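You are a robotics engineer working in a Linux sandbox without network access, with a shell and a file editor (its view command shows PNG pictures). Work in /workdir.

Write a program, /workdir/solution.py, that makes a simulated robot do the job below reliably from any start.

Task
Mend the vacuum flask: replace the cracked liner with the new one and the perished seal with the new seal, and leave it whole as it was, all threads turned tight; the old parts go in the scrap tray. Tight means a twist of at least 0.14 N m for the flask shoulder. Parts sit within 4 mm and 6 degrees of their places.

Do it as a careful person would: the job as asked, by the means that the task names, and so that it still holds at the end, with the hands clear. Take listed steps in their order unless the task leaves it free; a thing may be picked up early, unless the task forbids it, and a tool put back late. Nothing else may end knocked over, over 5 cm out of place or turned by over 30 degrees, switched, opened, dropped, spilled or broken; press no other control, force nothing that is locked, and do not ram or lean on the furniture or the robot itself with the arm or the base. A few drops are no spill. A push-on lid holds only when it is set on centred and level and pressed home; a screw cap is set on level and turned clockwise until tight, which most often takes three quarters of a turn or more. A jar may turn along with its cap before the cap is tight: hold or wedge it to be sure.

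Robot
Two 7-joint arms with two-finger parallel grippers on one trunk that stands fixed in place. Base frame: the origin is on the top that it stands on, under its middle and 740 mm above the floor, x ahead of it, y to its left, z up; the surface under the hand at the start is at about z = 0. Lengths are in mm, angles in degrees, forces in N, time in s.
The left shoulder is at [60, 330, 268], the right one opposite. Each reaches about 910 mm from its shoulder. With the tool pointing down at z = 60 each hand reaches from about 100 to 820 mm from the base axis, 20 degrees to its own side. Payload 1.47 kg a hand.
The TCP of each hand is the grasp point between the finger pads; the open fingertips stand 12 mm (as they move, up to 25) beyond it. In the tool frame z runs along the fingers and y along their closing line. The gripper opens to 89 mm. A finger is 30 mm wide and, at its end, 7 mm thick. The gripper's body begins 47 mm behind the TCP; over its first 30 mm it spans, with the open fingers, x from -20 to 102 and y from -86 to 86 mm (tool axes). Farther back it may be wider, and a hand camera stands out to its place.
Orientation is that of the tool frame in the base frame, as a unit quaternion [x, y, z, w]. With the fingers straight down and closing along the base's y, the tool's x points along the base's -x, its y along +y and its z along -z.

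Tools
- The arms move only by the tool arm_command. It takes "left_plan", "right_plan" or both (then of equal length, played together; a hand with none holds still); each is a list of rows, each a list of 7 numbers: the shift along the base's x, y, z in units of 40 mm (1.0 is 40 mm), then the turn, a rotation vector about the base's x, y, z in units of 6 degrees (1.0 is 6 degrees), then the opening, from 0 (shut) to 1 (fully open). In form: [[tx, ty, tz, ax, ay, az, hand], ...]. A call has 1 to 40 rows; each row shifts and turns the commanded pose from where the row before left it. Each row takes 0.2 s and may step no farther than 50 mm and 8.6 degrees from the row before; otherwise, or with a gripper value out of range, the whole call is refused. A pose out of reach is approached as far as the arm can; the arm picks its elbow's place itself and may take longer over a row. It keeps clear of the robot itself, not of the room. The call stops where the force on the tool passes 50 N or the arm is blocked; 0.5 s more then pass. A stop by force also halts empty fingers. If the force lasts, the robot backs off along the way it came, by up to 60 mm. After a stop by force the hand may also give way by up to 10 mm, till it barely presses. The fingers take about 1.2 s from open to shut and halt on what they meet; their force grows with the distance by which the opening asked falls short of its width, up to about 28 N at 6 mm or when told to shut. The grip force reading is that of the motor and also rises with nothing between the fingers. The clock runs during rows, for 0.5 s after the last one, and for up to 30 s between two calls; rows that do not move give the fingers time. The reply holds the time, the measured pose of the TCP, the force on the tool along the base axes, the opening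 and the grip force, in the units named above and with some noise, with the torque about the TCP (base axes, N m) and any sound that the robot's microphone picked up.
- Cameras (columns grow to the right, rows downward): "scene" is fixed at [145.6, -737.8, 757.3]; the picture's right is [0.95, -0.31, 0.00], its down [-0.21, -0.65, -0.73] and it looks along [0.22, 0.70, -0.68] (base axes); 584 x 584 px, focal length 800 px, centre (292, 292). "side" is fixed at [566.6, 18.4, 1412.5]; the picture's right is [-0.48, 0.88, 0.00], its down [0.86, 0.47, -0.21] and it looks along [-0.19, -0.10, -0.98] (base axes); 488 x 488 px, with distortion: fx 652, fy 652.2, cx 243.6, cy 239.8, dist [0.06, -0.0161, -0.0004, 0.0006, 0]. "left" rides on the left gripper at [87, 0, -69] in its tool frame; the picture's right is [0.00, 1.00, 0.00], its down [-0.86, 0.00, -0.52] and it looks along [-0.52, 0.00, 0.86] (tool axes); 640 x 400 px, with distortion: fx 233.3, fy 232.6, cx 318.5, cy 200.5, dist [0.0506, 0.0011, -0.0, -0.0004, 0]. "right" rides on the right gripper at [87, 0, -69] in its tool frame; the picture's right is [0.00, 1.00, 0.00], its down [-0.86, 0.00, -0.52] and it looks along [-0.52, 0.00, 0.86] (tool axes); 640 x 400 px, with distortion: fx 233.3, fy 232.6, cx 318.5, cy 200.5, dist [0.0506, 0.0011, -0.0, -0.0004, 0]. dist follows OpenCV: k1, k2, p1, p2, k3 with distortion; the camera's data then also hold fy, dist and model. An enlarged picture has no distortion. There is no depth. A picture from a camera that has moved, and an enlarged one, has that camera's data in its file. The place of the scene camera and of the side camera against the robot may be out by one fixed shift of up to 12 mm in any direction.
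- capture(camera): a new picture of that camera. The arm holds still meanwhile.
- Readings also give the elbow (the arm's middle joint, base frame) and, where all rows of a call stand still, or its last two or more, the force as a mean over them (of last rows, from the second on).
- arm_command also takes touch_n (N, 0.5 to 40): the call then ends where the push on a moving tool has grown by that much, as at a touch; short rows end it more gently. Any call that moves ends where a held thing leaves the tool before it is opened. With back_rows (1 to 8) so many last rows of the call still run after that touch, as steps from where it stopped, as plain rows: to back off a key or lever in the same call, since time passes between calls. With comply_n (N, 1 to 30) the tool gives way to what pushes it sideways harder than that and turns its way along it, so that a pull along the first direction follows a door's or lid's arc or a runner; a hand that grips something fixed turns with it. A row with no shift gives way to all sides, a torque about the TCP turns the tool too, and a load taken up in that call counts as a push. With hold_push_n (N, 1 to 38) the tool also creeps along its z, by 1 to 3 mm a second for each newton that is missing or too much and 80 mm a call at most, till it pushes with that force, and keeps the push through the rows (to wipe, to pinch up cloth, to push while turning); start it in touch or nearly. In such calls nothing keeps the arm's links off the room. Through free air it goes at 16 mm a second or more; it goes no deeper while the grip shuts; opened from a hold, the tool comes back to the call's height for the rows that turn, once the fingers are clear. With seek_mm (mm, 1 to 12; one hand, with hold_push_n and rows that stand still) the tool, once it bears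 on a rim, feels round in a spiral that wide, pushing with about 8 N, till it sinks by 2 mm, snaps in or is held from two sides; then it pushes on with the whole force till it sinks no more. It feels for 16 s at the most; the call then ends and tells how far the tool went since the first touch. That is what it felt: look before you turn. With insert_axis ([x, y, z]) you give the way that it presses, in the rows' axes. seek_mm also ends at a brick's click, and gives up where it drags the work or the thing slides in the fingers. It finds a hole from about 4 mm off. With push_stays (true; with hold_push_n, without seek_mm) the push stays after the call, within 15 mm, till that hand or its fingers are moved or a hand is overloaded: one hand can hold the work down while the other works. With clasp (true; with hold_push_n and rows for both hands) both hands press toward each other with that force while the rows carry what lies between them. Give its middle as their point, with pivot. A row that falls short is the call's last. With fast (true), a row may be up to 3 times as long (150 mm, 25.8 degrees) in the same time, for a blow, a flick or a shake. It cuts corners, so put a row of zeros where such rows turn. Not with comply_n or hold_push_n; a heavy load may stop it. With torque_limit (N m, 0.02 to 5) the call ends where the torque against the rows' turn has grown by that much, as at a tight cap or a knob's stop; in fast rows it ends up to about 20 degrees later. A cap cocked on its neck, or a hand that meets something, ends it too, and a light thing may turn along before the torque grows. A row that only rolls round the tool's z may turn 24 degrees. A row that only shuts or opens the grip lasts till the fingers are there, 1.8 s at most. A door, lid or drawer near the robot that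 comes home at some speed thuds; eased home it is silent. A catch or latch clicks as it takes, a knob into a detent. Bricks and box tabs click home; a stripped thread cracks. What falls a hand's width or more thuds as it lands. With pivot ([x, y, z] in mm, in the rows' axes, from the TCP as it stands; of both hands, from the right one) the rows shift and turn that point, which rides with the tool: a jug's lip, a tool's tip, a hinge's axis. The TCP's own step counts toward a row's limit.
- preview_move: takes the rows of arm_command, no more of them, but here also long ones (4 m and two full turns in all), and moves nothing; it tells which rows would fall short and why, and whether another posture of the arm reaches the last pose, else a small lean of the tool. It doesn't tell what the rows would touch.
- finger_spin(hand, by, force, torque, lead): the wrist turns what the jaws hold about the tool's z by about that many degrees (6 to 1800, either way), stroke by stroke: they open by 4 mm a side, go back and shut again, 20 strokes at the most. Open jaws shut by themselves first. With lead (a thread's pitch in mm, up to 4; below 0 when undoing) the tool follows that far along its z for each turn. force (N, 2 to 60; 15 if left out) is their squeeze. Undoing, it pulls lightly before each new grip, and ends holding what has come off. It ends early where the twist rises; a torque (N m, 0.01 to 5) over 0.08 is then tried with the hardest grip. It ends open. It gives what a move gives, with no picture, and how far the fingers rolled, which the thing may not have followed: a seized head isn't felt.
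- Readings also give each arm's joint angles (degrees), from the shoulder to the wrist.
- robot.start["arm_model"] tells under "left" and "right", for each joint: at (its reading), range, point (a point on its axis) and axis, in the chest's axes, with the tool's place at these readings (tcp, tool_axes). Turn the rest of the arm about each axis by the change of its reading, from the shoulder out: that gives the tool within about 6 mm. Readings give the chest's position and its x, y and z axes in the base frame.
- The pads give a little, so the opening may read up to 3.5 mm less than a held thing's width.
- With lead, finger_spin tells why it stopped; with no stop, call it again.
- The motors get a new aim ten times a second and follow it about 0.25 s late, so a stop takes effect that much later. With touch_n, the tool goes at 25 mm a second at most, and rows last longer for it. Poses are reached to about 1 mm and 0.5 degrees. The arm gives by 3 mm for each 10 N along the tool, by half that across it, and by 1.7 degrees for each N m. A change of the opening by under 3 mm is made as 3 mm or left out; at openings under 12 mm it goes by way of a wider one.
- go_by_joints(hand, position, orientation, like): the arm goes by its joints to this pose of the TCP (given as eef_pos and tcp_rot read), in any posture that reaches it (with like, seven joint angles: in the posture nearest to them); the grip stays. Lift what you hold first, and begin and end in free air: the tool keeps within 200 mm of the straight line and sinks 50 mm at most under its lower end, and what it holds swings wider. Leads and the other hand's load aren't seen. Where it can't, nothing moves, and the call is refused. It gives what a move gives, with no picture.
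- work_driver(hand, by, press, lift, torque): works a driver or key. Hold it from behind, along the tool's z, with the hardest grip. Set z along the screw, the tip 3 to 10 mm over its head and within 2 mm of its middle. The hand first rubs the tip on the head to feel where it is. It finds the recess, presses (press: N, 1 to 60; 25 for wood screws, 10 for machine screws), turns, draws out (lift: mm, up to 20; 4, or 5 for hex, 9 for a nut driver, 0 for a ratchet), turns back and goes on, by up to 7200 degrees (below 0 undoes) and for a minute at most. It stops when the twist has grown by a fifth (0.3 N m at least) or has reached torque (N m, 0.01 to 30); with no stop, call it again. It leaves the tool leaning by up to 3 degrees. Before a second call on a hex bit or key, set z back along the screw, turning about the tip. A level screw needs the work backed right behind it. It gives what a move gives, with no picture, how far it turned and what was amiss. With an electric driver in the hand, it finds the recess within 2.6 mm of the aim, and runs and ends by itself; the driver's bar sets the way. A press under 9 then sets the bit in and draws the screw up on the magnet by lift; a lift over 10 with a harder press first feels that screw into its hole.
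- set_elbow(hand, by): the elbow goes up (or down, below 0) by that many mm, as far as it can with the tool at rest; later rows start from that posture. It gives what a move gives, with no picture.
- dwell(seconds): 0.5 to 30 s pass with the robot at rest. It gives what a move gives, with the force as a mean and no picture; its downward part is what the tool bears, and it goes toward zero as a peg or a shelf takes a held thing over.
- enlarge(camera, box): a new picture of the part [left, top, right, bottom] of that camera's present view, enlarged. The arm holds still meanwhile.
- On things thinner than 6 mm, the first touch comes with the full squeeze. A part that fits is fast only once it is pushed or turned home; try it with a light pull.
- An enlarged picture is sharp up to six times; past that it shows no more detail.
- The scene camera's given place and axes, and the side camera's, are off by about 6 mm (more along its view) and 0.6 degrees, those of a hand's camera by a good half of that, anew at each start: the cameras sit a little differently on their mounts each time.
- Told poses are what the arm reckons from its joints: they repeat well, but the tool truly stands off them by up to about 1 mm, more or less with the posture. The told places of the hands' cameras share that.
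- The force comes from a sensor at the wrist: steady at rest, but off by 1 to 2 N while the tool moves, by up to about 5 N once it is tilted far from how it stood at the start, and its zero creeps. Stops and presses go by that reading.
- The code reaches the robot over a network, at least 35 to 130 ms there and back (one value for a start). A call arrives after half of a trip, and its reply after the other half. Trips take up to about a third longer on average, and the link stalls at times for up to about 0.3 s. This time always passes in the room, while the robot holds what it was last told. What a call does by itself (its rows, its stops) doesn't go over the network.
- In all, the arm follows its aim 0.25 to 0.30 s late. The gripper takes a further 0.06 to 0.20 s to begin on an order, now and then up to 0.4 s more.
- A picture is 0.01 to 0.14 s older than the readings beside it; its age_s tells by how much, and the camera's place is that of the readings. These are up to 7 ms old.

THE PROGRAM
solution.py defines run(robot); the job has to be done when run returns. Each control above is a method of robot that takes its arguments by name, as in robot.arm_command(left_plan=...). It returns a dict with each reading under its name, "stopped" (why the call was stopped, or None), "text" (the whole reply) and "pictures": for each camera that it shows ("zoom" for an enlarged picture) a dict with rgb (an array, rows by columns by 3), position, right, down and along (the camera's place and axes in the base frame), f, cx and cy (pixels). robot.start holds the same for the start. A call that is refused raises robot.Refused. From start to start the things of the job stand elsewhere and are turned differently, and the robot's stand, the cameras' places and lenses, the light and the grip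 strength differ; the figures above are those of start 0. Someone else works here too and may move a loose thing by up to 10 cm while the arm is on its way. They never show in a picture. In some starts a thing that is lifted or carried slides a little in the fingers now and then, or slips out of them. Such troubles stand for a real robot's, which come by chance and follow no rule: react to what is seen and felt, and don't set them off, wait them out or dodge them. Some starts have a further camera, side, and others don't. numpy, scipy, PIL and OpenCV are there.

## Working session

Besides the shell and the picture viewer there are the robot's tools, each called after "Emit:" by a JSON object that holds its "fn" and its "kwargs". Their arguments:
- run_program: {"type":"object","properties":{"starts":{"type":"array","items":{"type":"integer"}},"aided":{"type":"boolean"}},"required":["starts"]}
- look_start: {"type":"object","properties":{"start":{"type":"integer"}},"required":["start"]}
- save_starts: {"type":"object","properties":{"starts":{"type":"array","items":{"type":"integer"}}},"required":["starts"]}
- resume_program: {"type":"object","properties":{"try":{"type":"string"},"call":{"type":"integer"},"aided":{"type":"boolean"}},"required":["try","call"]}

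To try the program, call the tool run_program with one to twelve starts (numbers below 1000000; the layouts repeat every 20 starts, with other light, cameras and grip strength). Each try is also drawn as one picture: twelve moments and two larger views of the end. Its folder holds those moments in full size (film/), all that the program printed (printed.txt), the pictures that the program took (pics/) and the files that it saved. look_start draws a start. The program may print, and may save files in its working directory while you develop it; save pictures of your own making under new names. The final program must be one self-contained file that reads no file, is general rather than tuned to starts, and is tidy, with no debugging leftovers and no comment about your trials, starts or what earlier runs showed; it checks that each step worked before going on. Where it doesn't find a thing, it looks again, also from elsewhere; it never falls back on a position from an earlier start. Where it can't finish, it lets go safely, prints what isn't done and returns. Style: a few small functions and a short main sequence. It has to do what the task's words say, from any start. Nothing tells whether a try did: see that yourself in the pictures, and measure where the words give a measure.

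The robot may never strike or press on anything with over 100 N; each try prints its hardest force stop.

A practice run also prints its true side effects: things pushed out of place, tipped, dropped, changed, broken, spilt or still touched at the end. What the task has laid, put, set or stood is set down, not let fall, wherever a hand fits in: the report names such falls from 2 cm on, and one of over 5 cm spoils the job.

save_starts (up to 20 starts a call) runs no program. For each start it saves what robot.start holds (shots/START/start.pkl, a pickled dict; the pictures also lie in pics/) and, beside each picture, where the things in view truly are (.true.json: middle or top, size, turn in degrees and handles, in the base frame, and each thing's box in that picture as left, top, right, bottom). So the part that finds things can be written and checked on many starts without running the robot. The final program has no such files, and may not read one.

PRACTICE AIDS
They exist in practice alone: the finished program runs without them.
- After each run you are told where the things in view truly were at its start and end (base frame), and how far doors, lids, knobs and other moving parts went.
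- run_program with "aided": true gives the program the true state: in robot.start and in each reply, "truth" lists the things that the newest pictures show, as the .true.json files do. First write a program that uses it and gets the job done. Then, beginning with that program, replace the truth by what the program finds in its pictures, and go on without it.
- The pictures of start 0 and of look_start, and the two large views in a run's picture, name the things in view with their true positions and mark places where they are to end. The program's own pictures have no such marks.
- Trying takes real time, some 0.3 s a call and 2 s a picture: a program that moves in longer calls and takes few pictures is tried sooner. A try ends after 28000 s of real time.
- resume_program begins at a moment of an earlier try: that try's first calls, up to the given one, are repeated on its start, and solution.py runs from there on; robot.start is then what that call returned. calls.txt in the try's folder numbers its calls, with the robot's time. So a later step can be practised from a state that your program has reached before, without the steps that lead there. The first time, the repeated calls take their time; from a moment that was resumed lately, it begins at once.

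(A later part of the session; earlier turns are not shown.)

```bash
cd /workdir && cat dev/b.sh && cat dev/p0_head.py && cat dev/p1_arm.py
```

```text
#!/bin/bash
cd /workdir; cat dev/p0_head.py dev/p2_see.py dev/p1_arm.py dev/p3_job.py dev/dbg.py > solution.py
"""Mend the vacuum flask: new liner, new seal, old parts into the scrap tray.

Every part is round and stands upright. Wide pictures from a hand's camera find it, and two looks
straight down on it measure its axis. Lengths are in mm, angles in degrees, forces in N, twists in N m.
"""
from dataclasses import dataclass, replace

import cv2
import numpy as np
from scipy import ndimage
from scipy.optimize import brute
from scipy.signal import fftconvolve
from scipy.spatial.transform import Rotation

OPEN = 88.8             # the gripper's full opening
TIP = 24.5              # how far nearly shut fingers reach beyond the TCP
MAX_ROLL = 130.0        # how far the hand may turn from facing away from its shoulder
CLEAR_Z = 300.0         # empty fingers pass over everything on the table at this height
HOME_Z = 430.0          # the arms change their posture and take wide pictures at this height
HAND_OUTLINE = np.array([(102, 20), (102, -20), (70, 0), (0, 86), (0, -86), (25, 60), (25, -60),
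                         (-25, 60), (-25, -60), (-55, 0)])
TRAY = (115.0, 75.0)    # half its length and half its width
LIP = 195.0             # height of the lip of a liner that stands in the flask
PITCH = 3.0             # of the shoulder's thread
TIGHT = 0.24            # the twist to which the shoulder is screwed
TRIES = 8               # for each step
WOOD = np.array([150.0, 116.0, 81.0])   # the table's colour in a balanced picture
CELL = 5.0
GRID = np.stack(np.meshgrid(np.arange(-100, 800, CELL), np.arange(-750, 650, CELL)), axis=-1)


class Setback(Exception):
    """Something did not go as it should; the step has to begin again."""


def wrap(angle):
    return (angle + 180.0) % 360.0 - 180.0


def unit(angle):
    angle = np.radians(angle)
    return np.stack([np.cos(angle), np.sin(angle)], axis=-1)


def angle_of(vector):
    return np.degrees(np.arctan2(vector[1], vector[0]))


def frame(heading):
    """The directions ahead and to the left, as rows."""
    return unit([heading, heading + 90.0])


def distance(a, b):
    return np.linalg.norm(np.subtract(a, b), axis=-1)


def fingers_down(heading):
    """Tool orientation with the fingers down and the camera sticking out toward heading."""
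    return Rotation.from_euler("xz", [180.0, heading], degrees=True)


@dataclass(eq=False)
class Part:
    """A round, upright part: its shape, its look from above, how it is gripped and where it stands now."""
    name: str
    height: float
    radius: float
    rings: tuple            # radii of the round edges of its top
    tint: tuple             # a colour, and the radii between which it shows
    seat: float             # height of its underside in the flask
    width: float = 0.0      # where the fingers take it
    squeezed: float = 0.0   # that width in a shut grip
    hang: float = 0.0       # of its underside below the TCP
    soft: bool = False      # a rubber ring
    xy: np.ndarray = None
    foot: float = 0.0       # height of its underside now
    cant: tuple = (0, 0)    # how far a ring's hole is seen off its middle: 1 mm for about 13 degrees of tilt

    @property
    def top(self):
        return self.foot + self.height

    @property
    def seated(self):
        return self.foot == self.seat

    @property
    def cocked(self):
        return np.hypot(*self.cant) > 0.55

    @property
    def steep(self):
        return np.hypot(*self.cant) > 1.7
class Arm:
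    """One arm with its fingers down. Roll is the hand's heading against its line from the shoulder."""

    def __init__(self, robot, side):
        self.robot, self.side = robot, side
        self.base = np.array(robot.start["arm_model"][side]["point"][0][:2])
        self.home = self.base + [280.0, -130.0 * np.sign(self.base[1])]
        self.opening = OPEN
        self.read(robot.start)
        self.resync()
        self.camera = Camera(robot, side, self.pos, self.rot)

    def read(self, reply):
        def get(name):
            return reply[f"{self.side}_{name}"]
        self.pos = np.array(get("eef_pos"), float)
        self.rot = Rotation.from_quat(get("tcp_rot"))
        self.push = reply.get(f"{self.side}_mean force", get("force"))[2]
        self.twist = get("moment")[2]
        self.width, self.squeeze = get("width"), get("grip_force")

    def bearing(self, xy):
        return angle_of(xy[:2] - self.base)

    @property
    def heading(self):
        return self.bearing(self.aim) + self.roll

    def resync(self):
        """Takes the measured pose for the commanded one, as the robot does after a stop."""
        heading = angle_of(self.rot.apply([1, 0, 0]))
        self.aim, self.roll = self.pos.copy(), wrap(heading - self.bearing(self.pos))
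        self.righting = (fingers_down(heading) * self.rot.inv()).as_rotvec(degrees=True)

    def reaches(self, xy, z):
        """Whether the hand gets there with its fingers down, neither cramped nor stretched nor at the other arm."""
        nearest, farthest = (76.0 + np.sqrt(max(span**2 - (z - 21.0) ** 2, 75.0**2)) for span in (150.0, 630.0))
        return nearest <= distance(xy, self.base) <= farthest and distance(xy, self.base * [1, -1]) > 200

    def row(self, shift=(0, 0, 0), turn=(0, 0, 0)):
        return [*np.divide(shift, 40.0), *np.divide(turn, 6.0), min(self.opening / OPEN, 1.0)]

    def play(self, rows, **options):
        """Runs the rows; returns why they were stopped, or None."""
        for first in range(0, len(rows), 40):
            reply = self.robot.arm_command(**{f"{self.side}_plan": rows[first:first + 40]}, **options)
            self.read(reply)
            if reply["stopped"]:
                return reply["stopped"]
        return None

    def grip(self, opening):
        """Opens or shuts the fingers and waits till they are at rest."""
        self.opening = opening
        for _ in range(4):
            before = self.width
            self.play([self.row()] * 3)
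            if abs(self.width - before) < 1.0 or self.squeeze > 15 or abs(self.width - opening) < 1.0:
                return

    def tilt(self, turn):
        count = int(np.linalg.norm(turn) / 6) + 1
        return [self.row(turn=turn / count)] * count if turn.any() else []

    def go(self, xy=None, z=None, roll=None, step=40.0):
        """A straight move through free air; the heading stays unless a roll is given."""
        goal = np.r_[self.aim[:2] if xy is None else xy, self.aim[2] if z is None else z]
        swept = self.bearing(goal) - self.bearing(self.aim)
        roll = self.roll - swept if roll is None else roll
        shift, turn = goal - (self.aim + self.pos) / 2, roll + swept - self.roll
        count = int(max(np.linalg.norm(shift) / step, abs(turn) / (8.4 if shift.any() else 23.0))) + 1
        rows = self.tilt(self.righting) + [self.row(shift / count, (0, 0, turn / count))] * count
        stopped = self.play(rows + [self.row()])
        if not stopped and distance(self.pos, goal) > 2.0:
            stopped = self.play([self.row()] * 4)
        self.aim, self.roll, self.righting = goal, roll, np.zeros(3)
        if stopped or distance(self.pos, goal) > 5.0:
            self.resync()
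            raise Setback(f"the {self.side} hand was held up on its way ({stopped})")

    def lower(self, z, touch=3.0, step=5.0):
        """Goes straight down to z; returns True if it touched something on the way."""
        count = int(abs(z - self.aim[2]) / step) + 1
        rows = [self.row((0, 0, (z - self.aim[2]) / count))] * count
        stopped = self.play(rows + [self.row()], touch_n=touch)
        self.aim[2] = self.pos[2] if stopped else z
        return bool(stopped)

    def lift(self, by, step=10.0):
        """Goes straight up, also past a stop for a slipping load, and rests for a steady force reading."""
        z = self.aim[2] + by
        for _ in range(3):
            count = int(abs(z - self.aim[2]) / step) + 1
            if not self.play([self.row((0, 0, (z - self.aim[2]) / count))] * count + [self.row()] * 3):
                self.aim[2] = z
                return
            self.resync()

    def turn_pressing(self, by, push, step=20.0, **options):
        """Turns (counter-clockwise from above) while pressing down; returns why it stopped."""
        count = int(abs(by) / step) + 1
        rows = [self.row()] * 4 + [self.row(turn=(0, 0, by / count))] * count
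        stopped = self.play(rows, hold_push_n=push, **options)
        self.roll += by
        if stopped:
            self.resync()
        return stopped

    def ease(self):
        """Stops pressing down."""
        self.play([self.row()] * 8, hold_push_n=1)
        self.aim[2] = self.pos[2]

    def swing(self, position, rot, joints):
        """Goes by the joints (given as for the right arm) to a pose in free air."""
        mirror = -1.0 if self.side == "left" else 1.0
        self.read(self.robot.go_by_joints(
            hand=self.side, position=[float(v) for v in position], orientation=list(rot.as_quat()),
            like=list(np.multiply(joints, [mirror, 1, mirror, 1, mirror, 1, mirror]))))
        self.aim, self.roll, self.righting = np.array(position, float), 0.0, np.zeros(3)

    def swing_home(self):
        """Brings the hand to its home with the elbow straight above the line from the shoulder."""
        self.swing([*self.home, HOME_Z], fingers_down(self.bearing(self.home)), [25, -29, 0, 112, 0, 97, 0])

    def park(self):
        """Stands the arm up over its own foot, out of the other arm's way."""
        rot = fingers_down(0.0) * Rotation.from_euler("y", 40.0, degrees=True)
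        self.swing([*(self.base + [360.0, 0.0]), 740.0], rot, [0, -12, 0, 52, 0, 100, 0])
```

```bash
cd /workdir && cat dev/p3_job.py
```

```text
def at(field, xy):
    """The values of a field over GRID at these points."""
    cell = np.clip(np.rint((xy - GRID[0, 0]) / CELL).astype(int), 0, np.array(field.shape[::-1]) - 1)
    return field[cell[..., 1], cell[..., 0]]


class Bench:
    """What stands where, and how the working arm finds, takes and puts down a part."""

    def __init__(self, robot, parts):
        self.right, self.left = Arm(robot, "right"), Arm(robot, "left")
        self.arm, self.parts, self.held = self.right, parts, None
        self.tray, self.tray_angle = None, 0.0
        self.clutter = np.zeros(GRID.shape[:2], bool)

    def standing(self):
        return [part for part in self.parts if part.xy is not None and part is not self.held]

    def stack(self, part):
        """The part and those that stand on or under it."""
        return [part] if part.xy is None else [other for other in self.standing() if distance(other.xy, part.xy) < 15]

    def move(self, part, xy):
        for other in self.stack(part):
            other.xy = xy

    def outside_tray(self, xy):
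        """How far these points lie beyond the tray's rim; below 0 inside it."""
        return np.max(abs((xy - self.tray) @ frame(self.tray_angle).T) - TRAY, axis=-1)

    # Room for the hand

    def taken(self, z, margin=0.0):
        """The cells of GRID where the robot, a part or the tray stands higher than z."""
        discs = [((0, 0), 45), (self.arm.base, 75), (self.arm.base * [1, -1], 115)]
        discs += [(part.xy, part.radius) for part in self.standing() if part.top > z]
        taken = np.any([distance(GRID, xy) < radius + margin for xy, radius in discs], axis=0)
        return taken | (self.outside_tray(GRID) < margin) if z < 35 else taken

    def room(self, z):
        """For each cell of GRID, the distance to the nearest thing that stands higher than z."""
        return ndimage.distance_transform_edt(~(self.taken(z) | self.clutter & (z < 260))) * CELL

    def stance(self, xy, z, offset=(0, 0), toward=None, line=None):
        """A place and roll with room for the hand and its point at offset over xy.
        As far as it can, the hand heads toward one angle, or either way along a line."""
        arm, room, options = self.arm, self.room(z + 40), []
        for heading in range(0, 360, 10):
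            tcp = xy - offset @ frame(heading)
            roll = wrap(heading - arm.bearing(tcp))
            if abs(roll) <= MAX_ROLL - 10 and arm.reaches(tcp, z):
                gap = at(room, tcp + HAND_OUTLINE @ frame(heading)).min()
                turn = abs(roll if toward is None else wrap(heading - toward))
                askew = 0 if line is None else abs(wrap(2 * (heading - line))) / 2
                options.append((3 * min(gap, 30) + min(gap, 50) - 0.1 * turn - askew, tcp, roll))
        if not options:
            raise Setback(f"the {arm.side} arm does not reach {np.round(xy)}")
        return max(options, key=lambda option: option[0])[1:]

    def free_rolls(self, xy):
        """The ends of the widest range through which the hand can roll over xy."""
        rolls = np.arange(-MAX_ROLL, MAX_ROLL + 1, 5)
        gaps = at(self.room(CLEAR_Z), xy + 100 * unit(self.arm.bearing(xy) + rolls))
        runs, _ = ndimage.label(gaps > 40)
        return rolls[runs == np.argmax(np.bincount(runs)[1:]) + 1][[0, -1]]

    def parking_spot(self, near):
        """A bare spot in easy reach, not far from near, with room all round for the hand."""
        outward = GRID - self.arm.base
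        far = distance(GRID, self.arm.base) + 1e-6
        wrist = at(self.room(170), GRID - 110 * outward / far[..., None])
        score = np.minimum(self.room(0), 115) + np.minimum(wrist, 60) - 0.1 * distance(GRID, near)
        score -= 0.3 * np.maximum(abs(far - 430), 100)
        score[(abs(far - 420) > 140) | (distance(GRID, self.arm.base * [1, -1]) < 300)] = -np.inf
        return peak(score, GRID)[0]

    # Moving

    def use_arm_for(self, *places):
        """Makes the arm that reaches these places (the first above all) the working one."""
        arm = max((self.right, self.left), key=lambda arm: [arm.reaches(xy, 330) for xy in places])
        self.travel(self.arm.home, HOME_Z, 0)
        if arm is not self.arm:
            self.arm.park()
            self.arm = arm
        arm.swing_home()

    def clear_height(self, xy):
        """The height at which fingers and load pass over all that stands between here and xy."""
        if self.held is None:
            return CLEAR_Z
        way = np.linspace(self.arm.aim[:2], xy, 30)
        tops = [part.top for part in self.standing()
                if distance(way, part.xy).min() < part.radius + self.held.radius + 25]
        return max(CLEAR_Z, max(tops, default=0) + self.held.hang + 15)

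    def travel(self, xy, z, roll):
        """Straight up, across and straight down."""
        arm, high = self.arm, self.clear_height(xy)
        if arm.aim[2] < high:
            arm.go(z=high, step=25)
        arm.go(xy, max(z, high), roll, step=40)
        if z < high:
            arm.go(z=z, step=30)

    # Finding

    def look_round(self, xy):
        """Two wide pictures of a place, from high up on opposite sides."""
        arm, pictures = self.arm, []
        bearing, out = arm.bearing(xy), np.clip(distance(xy, arm.base), 280, 500)
        for roll in (90, -90) if arm.roll > 0 else (-90, 90):
            tcp, roll = self.stance(arm.base + out * unit(bearing), HOME_Z, (-60, 0), bearing + roll)
            self.travel(tcp, HOME_Z, roll)
            pictures.append(arm.camera.wide())
        return pictures

    def search(self, part, pictures, feet=None):
        """Finds the part roughly, trying it on the table, in the flask and at the height where it last stood."""
        grid, found = patch([350, -50], 480, 2.0), []
        for foot in feet or {0, part.seat, part.foot}:
            others = [other for other in self.standing() if other not in self.stack(part) and not other.seated]
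            likely = np.all([distance(grid, other.xy) > 35 for other in others], axis=0)
            if part.xy is not None:
                likely = likely / (1 + (distance(grid, part.xy) / 200) ** 4)
            scores = [likeness(picture, replace(part, foot=foot), grid) for picture in pictures]
            score = np.sum(np.square(ndimage.maximum_filter(scores, (1, 5, 5))), axis=0)
            found.append((*peak(ndimage.uniform_filter(score, 3) * likely, grid), foot))
        xy, score, foot = max(found, key=lambda place: place[1])
        if score < 0.2:
            raise Setback(f"the {part.name} was not found")
        if foot == part.foot:
            self.move(part, xy)
        part.xy, part.foot = xy, foot

    def sight(self, part, toward):
        """Looks straight down on the place where the part should be."""
        camera = self.arm.camera
        z = max(self.clear_height(part.xy), part.top + max(170, 7 * max(part.rings)) - camera.above)
        tcp, roll = self.stance(part.xy, z, [camera.ahead, 0] - camera.error[:2], toward)
        self.travel(tcp, z, roll)
        return camera.sight(part)

    def locate(self, part):
        """Measures the part's axis till two looks from different headings agree; searches if it has gone."""
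        arm, last = self.arm, None
        for _ in range(7):
            sighting = self.sight(part, arm.heading + 180 if last else arm.bearing(part.xy) + 80 * np.sign(arm.roll + 1))
            if sighting is None:
                self.search(part, self.look_round(part.xy))
            elif last is None:
                self.move(part, arm.camera.place(sighting))
            else:
                arm.camera.learn(last, sighting)
                first, second = arm.camera.place(last), arm.camera.place(sighting)
                settled = distance(first, second) < 1.5 and distance(second, part.xy) < 4
                self.move(part, (first + second) / 2 if settled else second)
                if settled:
                    return
            last = sighting
        raise Setback(f"the {part.name} could not be measured")

    def locate_tray(self, pictures=None):
        self.tray, angle = find_tray(pictures or self.look_round(self.tray), None if pictures else self.tray)
        self.tray_angle += wrap(2 * (angle - self.tray_angle)) / 2

    def confirm(self, part):
        """Looks whether the part stands where it was put."""
        sighting = self.sight(part, self.arm.heading)
        if sighting is None or distance(self.arm.camera.place(sighting), part.xy) > 12:
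            raise Setback(f"the {part.name} is not where it was put")

    # Handling

    def straddle(self, part, z, shift=0.0, line=None):
        """Brings the open fingers down to z on both sides of the located part, if it is still there."""
        arm = self.arm
        arm.opening = part.width + 22
        xy, roll = self.stance(part.xy + shift, z, line=line)
        self.travel(xy, part.top + 30, roll)
        grid = patch(part.xy, 130, 1.0)
        score = likeness(arm.camera.wide(), part, grid, uncoloured=0.5)
        print('   THERE', part.name, round(score[distance(grid, part.xy) < 25].max() / score.max(), 2), round(score.max(), 2))
        if score[distance(grid, part.xy) < 25].max() < 0.8 * score.max():
            raise Setback(f"the {part.name} has been moved")
        if arm.lower(z):
            raise Setback(f"the fingers met something at the {part.name}")

    def holds(self, part):
        return abs(self.arm.width - part.squeezed) < 6 and self.arm.squeeze > 8

    def check_hold(self):
        if not self.holds(self.held):
            raise Setback(f"the {self.held.name} is not in the hand")

    def grasp(self, part):
        self.arm.grip(0)
        self.held = part
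        self.check_hold()
        self.arm.lift(15, step=5)
        self.check_hold()

    def take(self, part):
        self.locate(part)
        self.straddle(part, part.foot + part.hang)
        self.grasp(part)

    def set_down(self, xy, foot, rim, roll=None, slack=10.0):
        """Lowers the held part at xy, slowly from the height rim on, till it rests with its underside at foot."""
        arm, part = self.arm, self.held
        z = foot + part.hang
        self.travel(xy, rim + part.hang + 15, self.stance(xy, z)[1] if roll is None else roll)
        self.check_hold()
        touched = arm.lower(z + 8, 2.5) or arm.lower(z - 8, 1.5 if part.soft else 2.5, step=2)
        if not touched or arm.pos[2] > z + slack:
            raise Setback(f"the {part.name} did not go into its place")
        self.check_hold()

    def let_go(self, foot):
        arm, part = self.arm, self.held
        part.xy, part.foot, self.held = arm.aim[:2].copy(), foot, None
        arm.grip(part.width + 16)
        arm.go(z=max(part.top + 45, arm.aim[2]), step=20)

    def set_aside(self):
        self.set_down(self.parking_spot(self.parts[0].xy), 0, 0)
        self.let_go(0)

    def free_hand(self):
        """Puts down what the hand still holds and takes it clear of everything."""
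        arm = self.arm
        arm.play([arm.row()])
        if self.held and self.holds(self.held):
            self.set_aside()
        elif self.held and distance(arm.pos[:2], self.held.xy) > 25:
            self.held.xy, self.held.foot = arm.pos[:2].copy(), 0
        self.held = None
        arm.grip(min(max(arm.opening, arm.width + 16), OPEN))
        arm.go(z=max(arm.aim[2], CLEAR_Z), step=25)

    def press(self, part):
        """Presses on the part's top with the fingertips, and checks that it is as low as it should be."""
        arm = self.arm
        arm.opening = 28
        self.travel(part.xy, part.top + 45, self.stance(part.xy, part.top + TIP)[1])
        arm.lower(part.top + TIP - 5, touch=6, step=2)
        over = arm.pos[2] - TIP - part.top
        print('   PRESS', part.name, round(over, 1), arm.push)
        arm.go(z=arm.aim[2] + 20)
        if abs(over) > 3.5:
            raise Setback(f"the {part.name} is not home")


class Job(Bench):
    """The steps of the mending. Each can begin again from wherever a setback has left its part."""

    def __init__(self, robot):
        self.body = Part("flask body", 135, 75, (42, 45), ("green", 42, 45), seat=0)
        self.cover = Part("flask cover", 72, 30, (30,), ("green", 0, 26), seat=171, width=59, squeezed=58, hang=47)
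        self.shoulder = Part("flask shoulder", 113, 47, (19,), ("blue", 19, 23), seat=123, width=51, squeezed=51, hang=75)
        self.old_liner = Part("cracked liner", 185, 39, (14, 17.5), ("grey", 0, 12), seat=10, width=36, squeezed=36, hang=179)
        self.old_seal = Part("perished seal", 12, 22, (14, 22), ("brown", 15, 21), seat=186, width=44, squeezed=21, hang=25,
                             soft=True)
        self.new_liner = replace(self.old_liner, name="new liner", foot=4)
        self.new_seal = replace(self.old_seal, name="new seal", tint=("red", 15, 21))
        self.carton = Part("liner carton", 50, 60, (), (), seat=None)
        self.flask = [self.body, self.old_liner, self.old_seal, self.shoulder, self.cover]
        super().__init__(robot, self.flask + [self.new_liner, self.new_seal, self.carton])

    def find_the_parts(self):
        self.left.park()
        self.right.swing_home()
        jitter = np.random.default_rng().uniform(-40, 40, 2) if self.tray is not None else 0
        self.tray = np.array([330.0, 70.0])
        for part in self.parts:
            part.xy = None
        pictures = self.look_round(np.add([350, -230], jitter)) + self.look_round(self.tray + jitter)
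        self.locate_tray(pictures)
        for part, foot in ((self.cover, self.cover.seat), (self.new_liner, 4), (self.new_seal, 0)):
            self.search(part, pictures, [foot])
        for part in self.flask:
            part.xy, part.foot = self.cover.xy, part.seat
        self.carton.xy = self.new_liner.xy
        self.clutter = ndimage.binary_opening(~bare_table(pictures) & ~self.taken(0, 20), np.ones((9, 9)))

    def take_the_cover_off(self):
        self.use_arm_for(self.cover.xy)
        self.take(self.cover)
        self.set_aside()
        self.confirm(self.cover)

    def regrip(self, z, roll):
        self.arm.grip(self.shoulder.width + 12)
        self.arm.go(z=z)
        self.arm.go(roll=roll)
        self.arm.grip(0)

    def unscrew_the_shoulder(self):
        """Pressing down keeps the body from turning along; the weight on a short lift tells when it is off."""
        shoulder, turned = self.shoulder, 0.0
        if not shoulder.seated:
            return
        self.use_arm_for(shoulder.xy)
        arm, z = self.arm, shoulder.foot + shoulder.hang
        self.locate(shoulder)
        self.straddle(shoulder, z)
        empty, (first, last) = arm.push, self.free_rolls(shoulder.xy)
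        while turned < 1500:
            self.regrip(z + min(turned * PITCH / 360, 7), first)
            if not self.holds(shoulder):
                raise Setback("the flask shoulder is not in the hand")
            if turned == 0:
                arm.turn_pressing(16, 28, step=4)
            stopped = arm.turn_pressing(last - arm.roll, 16, step=16, torque_limit=0.08)
            turned += arm.roll - first
            arm.ease()
            if stopped or turned > 700:
                arm.lift(8, step=4)
                print('   UNSCREW', turned, stopped, arm.push - empty)
                if arm.push > empty - 2.4:
                    self.grasp(shoulder)
                    self.set_aside()
                    return self.confirm(shoulder)
                arm.lower(arm.aim[2] - 12, touch=4.5, step=3)
        raise Setback("the flask shoulder does not come off")

    def slide_up(self, pinch):
        """A light pinch slides a seal up onto the liner's lip; squeezed any lower, it clamps the liner.
        Returns whether the seal has come up, without the liner."""
        arm, empty = self.arm, self.arm.push
        for opening in (pinch, pinch, pinch, 38):
            arm.grip(opening)
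            arm.lift(8.4, step=3)
            print('   PULL', opening, arm.pos[2], arm.width, arm.squeeze, round(arm.push - empty, 1))
            if arm.push < empty - 1.3:
                arm.lower(LIP - 10)
                return False
        return arm.width < 39.5 and arm.squeeze < 5

    def pull_off(self, seal):
        """Takes a seal off the liner; a cocked one by the two sides that are level with each other."""
        for pinch in (42.0, 41.6, 42.3, 41.2):
            self.locate(seal)
            if not seal.seated:
                return self.take(seal)
            self.straddle(seal, LIP - 6, line=angle_of(seal.cant) if seal.cocked else None)
            if self.slide_up(pinch):
                return self.grasp(seal)
            self.arm.grip(64)
        raise Setback(f"the {seal.name} does not come off")

    def scrap(self, part, along):
        self.use_arm_for(part.xy, self.tray + along * unit(self.tray_angle))
        self.locate_tray()
        if part.soft and part.seated:
            self.pull_off(part)
        else:
            self.take(part)
        self.set_down(self.tray + along * unit(self.tray_angle), 4, 35)
        self.let_go(4)
        self.confirm(part)
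        self.locate_tray()
        if self.outside_tray(part.xy) > 0:
            raise Setback(f"the {part.name} is not in the tray")

    def scrap_the_seal(self):
        self.scrap(self.old_seal, 45)

    def scrap_the_liner(self):
        self.scrap(self.old_liner, -45)

    def fit_the_liner(self):
        liner = self.new_liner
        self.use_arm_for(liner.xy, self.body.xy)
        self.take(liner)
        self.locate(self.body)
        self.set_down(self.body.xy, liner.seat, self.body.top)
        self.let_go(liner.seat)
        self.confirm(liner)

    def fetch(self, seal):
        """With the fingers leaning in, brings a seal that lies too near the arm's foot out to a better place."""
        arm = self.arm
        self.locate(seal)
        bearing = arm.bearing(seal.xy)
        lean = np.clip(np.arcsin((235 - distance(seal.xy, arm.base)) / 247), 0.0, 0.5)
        xy, z = seal.xy + 19 * np.sin(lean) * unit(bearing), 25.5 * np.cos(lean) + 15 * np.sin(lean)
        spot, arm.opening = self.parking_spot(self.body.xy), 75
        self.travel(arm.base + 240 * unit(bearing), CLEAR_Z, 0)
        arm.play(arm.tilt(np.r_[np.degrees(lean) * unit(bearing + 90), 0]))
        try:
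            arm.go(xy)
            arm.go(z=z + 30, step=25)
            arm.lower(z)
            self.grasp(seal)
            self.travel(spot, z + 15, 0)
            arm.lower(z - 2, 1.5, step=2)
            self.let_go(0)
        finally:
            arm.go(arm.base + max(distance(arm.aim[:2], arm.base), 160) * unit(arm.bearing(arm.aim)), CLEAR_Z, step=25)
            arm.go(arm.base + 280 * unit(arm.bearing(arm.aim)))
            arm.resync()

    def lay_on(self, seal, liner):
        """Lets the squeezed seal spring round on the liner's lip, with the fingers down beside it as walls."""
        arm = self.arm
        self.take(seal)
        self.locate(liner)
        self.set_down(liner.xy, LIP, LIP)
        arm.grip(40)
        for _ in range(2):
            arm.lower(LIP + 4, touch=5, step=3)
        arm.grip(45)
        self.let_go(seal.seat)

    def level(self, seal):
        """Pushes a cocked seal from its low side till it drops over the liner's neck; returns whether it has."""
        for _ in range(4):
            self.locate(seal)
            print('   CANT', np.hypot(*seal.cant).round(2), angle_of(seal.cant).round())
            if not seal.seated or seal.steep or not seal.cocked:
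                break
            low = angle_of(seal.cant)
            self.straddle(seal, LIP + 5, shift=-5 * unit(low), line=low + 90)
            self.arm.grip(seal.width)
            self.arm.grip(64)
        return seal.seated and not seal.cocked

    def fit_the_seal(self):
        seal = self.new_seal
        self.use_arm_for(seal.xy, self.body.xy)
        if seal.seated and not self.level(seal):
            self.pull_off(seal)
            self.set_aside()
        if not seal.seated:
            if distance(seal.xy, self.arm.base) < 230:
                self.fetch(seal)
            self.lay_on(seal, self.new_liner)
            if not self.level(seal):
                raise Setback("the new seal does not sit level")
        self.press(seal)

    def screw_down(self, first, last):
        """Screws the held shoulder down till the twist rises, then tight in small turns; returns the twist."""
        arm, turned = self.arm, 0.0
        while turned < 1400:
            stopped = arm.turn_pressing(last - first, 16, step=12, torque_limit=0.08)
            turned += first - arm.roll
            print('   SCREW', turned, arm.pos, arm.twist, stopped)
            if not stopped or arm.roll - last < 40:
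                arm.ease()
                self.regrip(arm.aim[2], first)
            if stopped:
                break
        for _ in range(20):
            arm.turn_pressing(-2, 28, step=1.5)
            arm.play([arm.row()] * 3)
            print('   TIGHT', arm.roll, arm.twist, arm.push)
            if arm.twist > TIGHT:
                break
        return arm.twist

    def screw_the_shoulder_on(self):
        shoulder, seal = self.shoulder, self.new_seal
        self.unscrew_the_shoulder()
        if seal.cocked or not seal.seated:
            self.fit_the_seal()
        self.use_arm_for(shoulder.xy, self.body.xy)
        self.take(shoulder)
        self.locate(seal)
        if seal.cocked or not seal.seated:
            raise Setback("the new seal has left its seat")
        last, first = self.free_rolls(self.body.xy)
        self.set_down(self.body.xy, shoulder.seat + 6, seal.top, first, slack=30)
        shoulder.xy, shoulder.foot, self.held = self.body.xy, shoulder.seat, None
        twist = self.screw_down(first, last)
        self.arm.ease()
        self.arm.grip(shoulder.width + 16)
        if twist < 0.17:
            raise Setback("the flask shoulder is not tight")
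        self.press(shoulder)

    def put_the_cover_on(self):
        cover = self.cover
        self.use_arm_for(cover.xy, self.shoulder.xy)
        self.take(cover)
        self.locate(self.shoulder)
        self.set_down(self.shoulder.xy, cover.seat, self.shoulder.top)
        self.let_go(cover.seat)
        self.press(cover)
        self.confirm(cover)


def attempt(job, step, troubles):
    """Tries a step, each time from a free hand, till it works; returns the last setback if it never does."""
    setback = None
    for _ in range(TRIES):
        try:
            if setback:
                job.free_hand()
            return step()
        except troubles as trouble:
            setback = trouble
            print('!! setback', step.__name__, trouble)
    return setback


def run(robot):
    job, troubles = Job(robot), (Setback, robot.Refused)
    steps = [job.find_the_parts, job.take_the_cover_off, job.unscrew_the_shoulder, job.scrap_the_seal,
             job.scrap_the_liner, job.fit_the_liner, job.fit_the_seal, job.screw_the_shoulder_on, job.put_the_cover_on]
    for number, step in enumerate(steps):
        print('STEP', step.__name__)
        setback = attempt(job, step, troubles)
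        if setback:
            left = ", ".join(step.__name__.replace("_", " ") for step in steps[number:])
            print(f"Not done: {left}. Reason: {setback}.")
            break
    attempt(job, job.free_hand, troubles)
```

```bash
cd /workdir && cat dev/p2_see.py && cat dev/dbg.py
```

```text
def patch(xy, half, cell):
    """A square grid of points round xy."""
    steps = np.arange(-round(half / cell), round(half / cell) + 1) * cell
    return np.stack(np.meshgrid(steps, steps), axis=-1) + xy


def rectify(picture, xy, z):
    """The picture's colours at the points xy of the level plane z, and which of them it shows."""
    ray = np.dstack([xy, np.full(xy.shape[:2], z)]) - picture["position"]
    depth = np.maximum(ray @ picture["along"], 1.0)
    u, v = ray @ picture["right"] / depth, ray @ picture["down"] / depth
    k1, k2 = picture.get("dist", (0.0, 0.0))[:2]
    square = np.minimum(u * u + v * v, 9.0)
    gain = 1 + k1 * square + k2 * square**2
    cols = (picture["cx"] + picture["f"] * u * gain).astype(np.float32)
    rows = (picture["cy"] + picture.get("fy", picture["f"]) * v * gain).astype(np.float32)
    rgb = picture["rgb"].astype(np.float32)
    shown = (cols > 1) & (cols < rgb.shape[1] - 2) & (rows > 1) & (rows < rgb.shape[0] - 2)
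    return cv2.remap(rgb, cols, rows, cv2.INTER_LINEAR, borderMode=cv2.BORDER_REPLICATE), shown


def hues(rgb):
    """How much redder and how much bluer than green a colour is."""
    r, g, b = np.moveaxis(rgb, -1, 0)
    return (r - g) / (r + g + 20), (b - g) / (b + g + 20)


def tinted(rgb, colour):
    """Where a colour-balanced picture has this colour."""
    redder, bluer = hues(rgb)
    return {"green": (redder < -0.04) & (bluer < 0.03), "red": redder > 0.27, "blue": bluer > 0.08,
            "brown": (abs(redder - 0.18) < 0.09) & (bluer > -0.15) & (rgb[..., 1] < 85),
            "wood": (abs(redder - 0.12) < 0.055) & (abs(bluer + 0.15) < 0.075),
            "grey": (abs(redder) < 0.07) & (abs(bluer) < 0.11) | (rgb.max(axis=-1) < 35)}[colour]


def edges(rgb, shown):
    """Edge directions as complex numbers of twice the angle, of size 1 where an edge is clear."""
    smooth = cv2.GaussianBlur(np.log(rgb + 20), (0, 0), 0.8)
    slope = np.gradient(smooth, axis=1) + 1j * np.gradient(smooth, axis=0)
    return shown * (slope**2).sum(axis=-1) / ((abs(slope)**2).sum(axis=-1) + 0.004)


def likeness(picture, part, grid, uncoloured=0.0):
    """From 0 to 1: how much the picture looks as if the part stood at each point of the grid.
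    Uncoloured is what its round edges count for where its colour doesn't show."""
    cell = grid[0, 1, 0] - grid[0, 0, 0]
    rgb, shown = rectify(picture, grid, part.top)
    offset = patch(0, max(*part.rings, part.tint[2]) + 2 * cell, cell) @ [1, 1j]
    rings = sum(np.exp(-((abs(offset) - radius) / cell) ** 2) for radius in part.rings)
    roundness = fftconvolve(edges(rgb, shown), rings * np.exp(-2j * np.angle(offset)) / rings.sum(), "same")
    colour, inner, outer = part.tint
    band = (abs(offset) >= inner) & (abs(offset) <= outer)
    share = fftconvolve(tinted(rgb, colour) * shown, band / band.sum(), "same")
    return np.maximum(roundness.real, 0) * np.clip(2 * share, uncoloured, 1)


def peak(score, grid):
    best = np.unravel_index(np.argmax(score), score.shape)
    return grid[best], score[best]


def axis_of(picture, part, guess):
    """The point near the guess round which the rings of the part's top come out sharpest."""
    radii = np.arange(min(part.rings) - 2.5, max(part.rings) + 2.5, 0.15)
    spokes = radii[:, None] * unit(np.arange(0, 360, 4.0))[:, None]
    spokes = spokes[rectify(picture, guess + 1.08 * spokes, part.top)[1].all(axis=1)]

    def blur(shift):
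        r, g, b = np.log(rectify(picture, guess + shift + spokes, part.top)[0] + 20).mean(axis=0).T
        slopes = ndimage.gaussian_filter1d([3 * (r - g), 3 * (b - g), g], 1.5, order=1, mode="nearest")
        return -np.sum(slopes**2)
    return guess + brute(blur, [(-2, 2)] * 2, Ns=9) if len(spokes) > 30 else guess


def outline(picture, seal, guess):
    """The middle of a seal's outline, and how far its hole is off that: toward the low side, if it is cocked."""
    grid = patch(guess, 30, 0.25)
    redder, out = hues(cv2.GaussianBlur(rectify(picture, grid, seal.top)[0], (0, 0), 1.5))[0], distance(grid, guess)
    level = 0.75 * np.percentile(redder[abs(out - 18) < 2], 60)
    ring = ndimage.binary_opening((redder > level) & (out < 28), np.ones((7, 7)))
    whole = ndimage.binary_fill_holes(ring)
    if not (whole & ~ring).any():
        return guess, np.zeros(2)
    middle = grid[whole].mean(axis=0)
    return middle, grid[whole & ~ring].mean(axis=0) - middle


def find_tray(pictures, near=None):
    """Middle and direction of the dark grey rectangle that stands out most from the table."""
    votes, views = np.zeros((2, *GRID.shape[:2]))
    for picture in pictures:
        rgb, shown = rectify(picture, GRID, 20.0)
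        votes += shown & tinted(rgb, "grey") & (abs(rgb[..., 1] - 75) < 45)
        views += shown
    found, possible = [], distance(GRID, [350, 0]) < 450 if near is None else distance(GRID, near) < 150
    for angle in range(0, 180, 5):
        outside = np.max(abs(patch(0, 170, CELL) @ frame(angle).T) - TRAY, axis=-1)
        inside, round_it = outside < 0, (outside >= 0) & (outside < 25)
        shape = inside / inside.sum() - round_it / round_it.sum()
        found.append((*peak(fftconvolve(votes / np.maximum(views, 1), shape, "same") * possible, GRID), angle))
    xy, score, angle = max(found, key=lambda tray: tray[1])
    if score < 0.45:
        raise Setback("the scrap tray was not found")
    return xy, angle


def bare_table(pictures):
    """The cells of GRID in which any of the pictures shows the table's wood."""
    plans = [rectify(picture, GRID, 0.0) for picture in pictures]
    woods = [ndimage.binary_opening(shown & tinted(rgb, "wood"), np.ones((3, 3))) for rgb, shown in plans]
    return np.any(woods, axis=0)


class Camera:
    """A hand's camera. It takes its colour balance from the table's wood, and it learns how far it is
    off its told place from seeing one point at two headings."""

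    def __init__(self, robot, side, pos, rot):
        self.robot, self.side = robot, side
        told = robot.start["pictures"][side]
        table, shown = rectify(told, patch([350, 0], 300, 10.0), 0.0)
        self.balance = WOOD / np.median(table[shown], axis=0)
        self.ahead, _, self.above = rot.inv().apply(told["position"] - pos) * [1, -1, -1]
        plumb = rot.apply([0, 0, 1])
        row = told["cy"] + told["f"] * (plumb @ told["down"]) / (plumb @ told["along"])
        self.plumb_box = [int(told["cx"] - 96), max(int(row - 60), 0), int(told["cx"] + 96), int(row + 60)]
        self.error = np.zeros(4)    # ahead and left at 200 mm under the camera, and their growth per 100 mm
        self.terms, self.gaps = np.diag([0.03, 0.03, 0.4, 0.4]), np.zeros(4)

    @staticmethod
    def sway(picture, z):
        """The matrix that turns the camera's error into the shift of what it sees at height z."""
        turn = frame(angle_of(-picture["along"])).T
        return np.hstack([turn, turn * (picture["position"][2] - z - 200) / 100])

    def balanced(self, picture):
        return {**picture, "rgb": picture["rgb"] * self.balance}

    def wide(self):
        picture = self.balanced(self.robot.capture(camera=self.side)["pictures"][self.side])
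        shift = self.sway(picture, picture["position"][2] - 200) @ self.error
        return {**picture, "position": picture["position"] - np.r_[shift, 0]}

    def sight(self, part):
        """The part's axis as seen straight under the camera, with that look's sway; None if it isn't there."""
        picture = self.balanced(self.robot.enlarge(camera=self.side, box=self.plumb_box)["pictures"]["zoom"])
        grid = patch(part.xy, max(part.rings) + 25, 0.6)
        xy, score = peak(likeness(picture, part, grid), grid)
        if score < 0.2:
            return None
        middle, part.cant = outline(picture, part, xy) if part.soft and part.seated else (xy, np.zeros(2))
        return middle if part.steep else axis_of(picture, part, xy), self.sway(picture, part.top)

    def place(self, sighting):
        return sighting[0] - sighting[1] @ self.error

    def learn(self, first, second):
        """Takes in two sightings of one thing, unless it has moved between them."""
        untaught = len(self.gaps) == 4
        if distance(self.place(first), self.place(second)) < (25 if untaught else 4):
            self.terms = np.vstack([self.terms, first[1] - second[1]])
            self.gaps = np.r_[self.gaps, first[0] - second[0]]
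            self.error = np.linalg.lstsq(self.terms, self.gaps, rcond=None)[0]


import pickle as _pk, time as _time
_run = run
_out = open('log.txt', 'w'); _print = print
def print(*a):
    if a and str(a[0]).startswith(('Not done', '!!', '>>')): _print(*a)
    _print(*a, file=_out, flush=True)
import sys as _sys
def _where():
    f = _sys._getframe(2); names = []; part = ''
    while f:
        if f.f_code.co_name in ('locate', 'confirm', 'straddle', 'look_round', 'find_the_parts', 'scrap', 'fetch'): names.append(f.f_code.co_name)
        if not part and 'part' in f.f_locals and hasattr(f.f_locals['part'], 'name'): part = f.f_locals['part'].name
        f = f.f_back
    return (names[0] if names else '') + ':' + part
_peak = peak; _last = [None]; _spy = [None]
def peak(score, grid):
    r = _peak(score, grid); _last[0] = r
    who = _sys._getframe(1).f_code.co_name
    if who in ('sight', 'straddle', 'search', 'parking_spot'): print('   PEAK', who, r[0], round(float(r[1]), 2))
    return r
def _true(part):
    t = _spy[0].T.get(part.name)
    if t is None: return None
    return np.array(t['centre'][:2]) - (25.3 * unit(t['yaw']) if part.name == 'flask body' else 0)
if 'Bench' in globals():
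    _locate = Bench.locate; _ft = find_tray
    def locate_(self, part):
        _locate(self, part); t = _true(part)
        print('   LOCATED', part.name, np.round(part.xy, 2).tolist(), 'err', None if t is None else part.xy - t, 'cam', np.round(self.arm.camera.error, 2).tolist())
    Bench.locate = locate_
    _sight = Camera.sight
    def sight_(self, part):
        r = _sight(self, part)
        if r: print('   SIGHT', part.name, np.round(self.place(r), 2).tolist(), np.round(part.cant, 2).tolist() if part.soft else '')
        return r
    Camera.sight = sight_
    def find_tray(p, near=None):
        r = _ft(p, near); print('   TRAY', r, round(float(_last[0][1]), 2), _spy[0].tray); return r
class _Spy:
    def __init__(s, robot):
        s._r = robot; s.start = dict(robot.start); s.start.setdefault('arm_model', {'left': {'point': [[60., 330., 0]]}, 'right': {'point': [[60., -330., 0]]}}); s.Refused = robot.Refused; s.T = {}; s.tray = None; s.now = set(); s.tag = ''; s.log = []; s.n = 0; s.t0 = _time.time()
        s._truth(robot.start); s.last = robot.start; _spy[0] = s
        s.start['pictures'] = dict(s.start.get('pictures') or {})
        for h in ('left', 'right'):
            if h not in s.start['pictures'] and h + '_tcp_rot' in s.start:
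                R = Rotation.from_quat(s.start[h + '_tcp_rot'])
                s.start['pictures'][h] = dict(position=s.start[h + '_eef_pos'] + R.apply([87, 0, -69]), down=R.apply([-.8554, 0, -.5179]), along=R.apply([-.5179, 0, .8554]), f=233.3, cx=318.5, cy=200.5, right=R.apply([0, 1, 0]), rgb=np.ones((400, 640, 3)) * globals().get('WOODS', {}).get(h, WOOD))
    def _truth(s, r):
        ts = [t for t in r.get('truth') or [] if 'centre' in t]
        for t in r.get('truth') or []:
            if t['name'] == 'scrap tray' and 'top' in t:
                if s.tray != t['top']: print('      T tray', t['top'], t['yaw'])
                s.tray = t['top']
        s.now = {t['name'] for t in ts}
        for t in ts:
            o = s.T.get(t['name'])
            if o is None or max(abs(a - b) for a, b in zip(o['centre'], t['centre'])) > 1.5 or abs(o['tilt'] - t['tilt']) > 1 or abs(wrap(o['yaw'] - t['yaw'])) > 2:
                print('      T', t['name'], t['centre'], 'yaw', t['yaw'], 'tilt', t['tilt'], t['foot_top_z'])
            s.T[t['name']] = t
    def __getattr__(s, name):
        f = getattr(s._r, name)
        def g(**k):
            try:
                r = f(**k)
            except s.Refused as e:
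                print('REFUSED', name, e); raise
            s.n += 1
            h = k.get('hand') or k.get('camera') or ('left' if 'left_plan' in k else 'right')
            if h not in ('left', 'right'): h = 'right'
            opts = {a: b for a, b in k.items() if not a.endswith('_plan') and a not in ('hand', 'camera', 'orientation', 'like', 'position')}
            rows = k.get(h + '_plan')
            if r.get('pictures'):
                p = list(r['pictures'].values())[0]
                s.tag = _where()
                s.log.append(dict(n=s.n, tag=s.tag, kind=name, side=h, pos=s.last[h + '_eef_pos'], rot=s.last[h + '_tcp_rot'], width=s.last[h + '_width'],
                                  pic={a: b for a, b in p.items() if a != 'rgb'}, truth=r.get('truth')))
                print(f"{s.n:4d} {h[0]} {name} {s.tag}")
                s._truth(r)
            elif h + '_eef_pos' in r:
                s.last = r
                x = Rotation.from_quat(r[h + '_tcp_rot']).apply([1, 0, 0])
                print(f"{s.n:4d} {r['clock']:6.1f} {h[0]} {len(rows) if rows else name} {opts or ''} p={r[h + '_eef_pos']} h={np.degrees(np.arctan2(x[1], x[0])):.0f} F={r.get(h + '_mean force', r[h + '_force'])} M={r[h + '_moment']} w={r[h + '_width']} g={r[h + '_grip_force']} j={[round(v) for v in r[h + '_joint angles']]}" + (' STOP ' + r['stopped'][:110] if r['stopped'] else ''))
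            extra = [l for l in r['text'].split('\n') if l.strip() and not l.startswith(('left_', 'right_', 'chest', 'clock', 'left joints', 'right joints', 'stopped in', 'head pan'))]
            if extra and not r.get('pictures'): print('      NOTE', extra)
            return r
        return g
def run(robot):
    np.set_printoptions(precision=1, suppress=True, linewidth=160)
    spy = _Spy(robot)
    try:
        _run(spy)
    except BaseException:
        import traceback; print('!!', traceback.format_exc()[-500:])
    finally:
        _pk.dump(spy.log, open('log.pkl', 'wb'))
        print('FINAL', {n: (t['centre'], t['yaw'], t['tilt']) for n, t in spy.T.items()})
        print('REAL', round(_time.time() - spy.t0))
```

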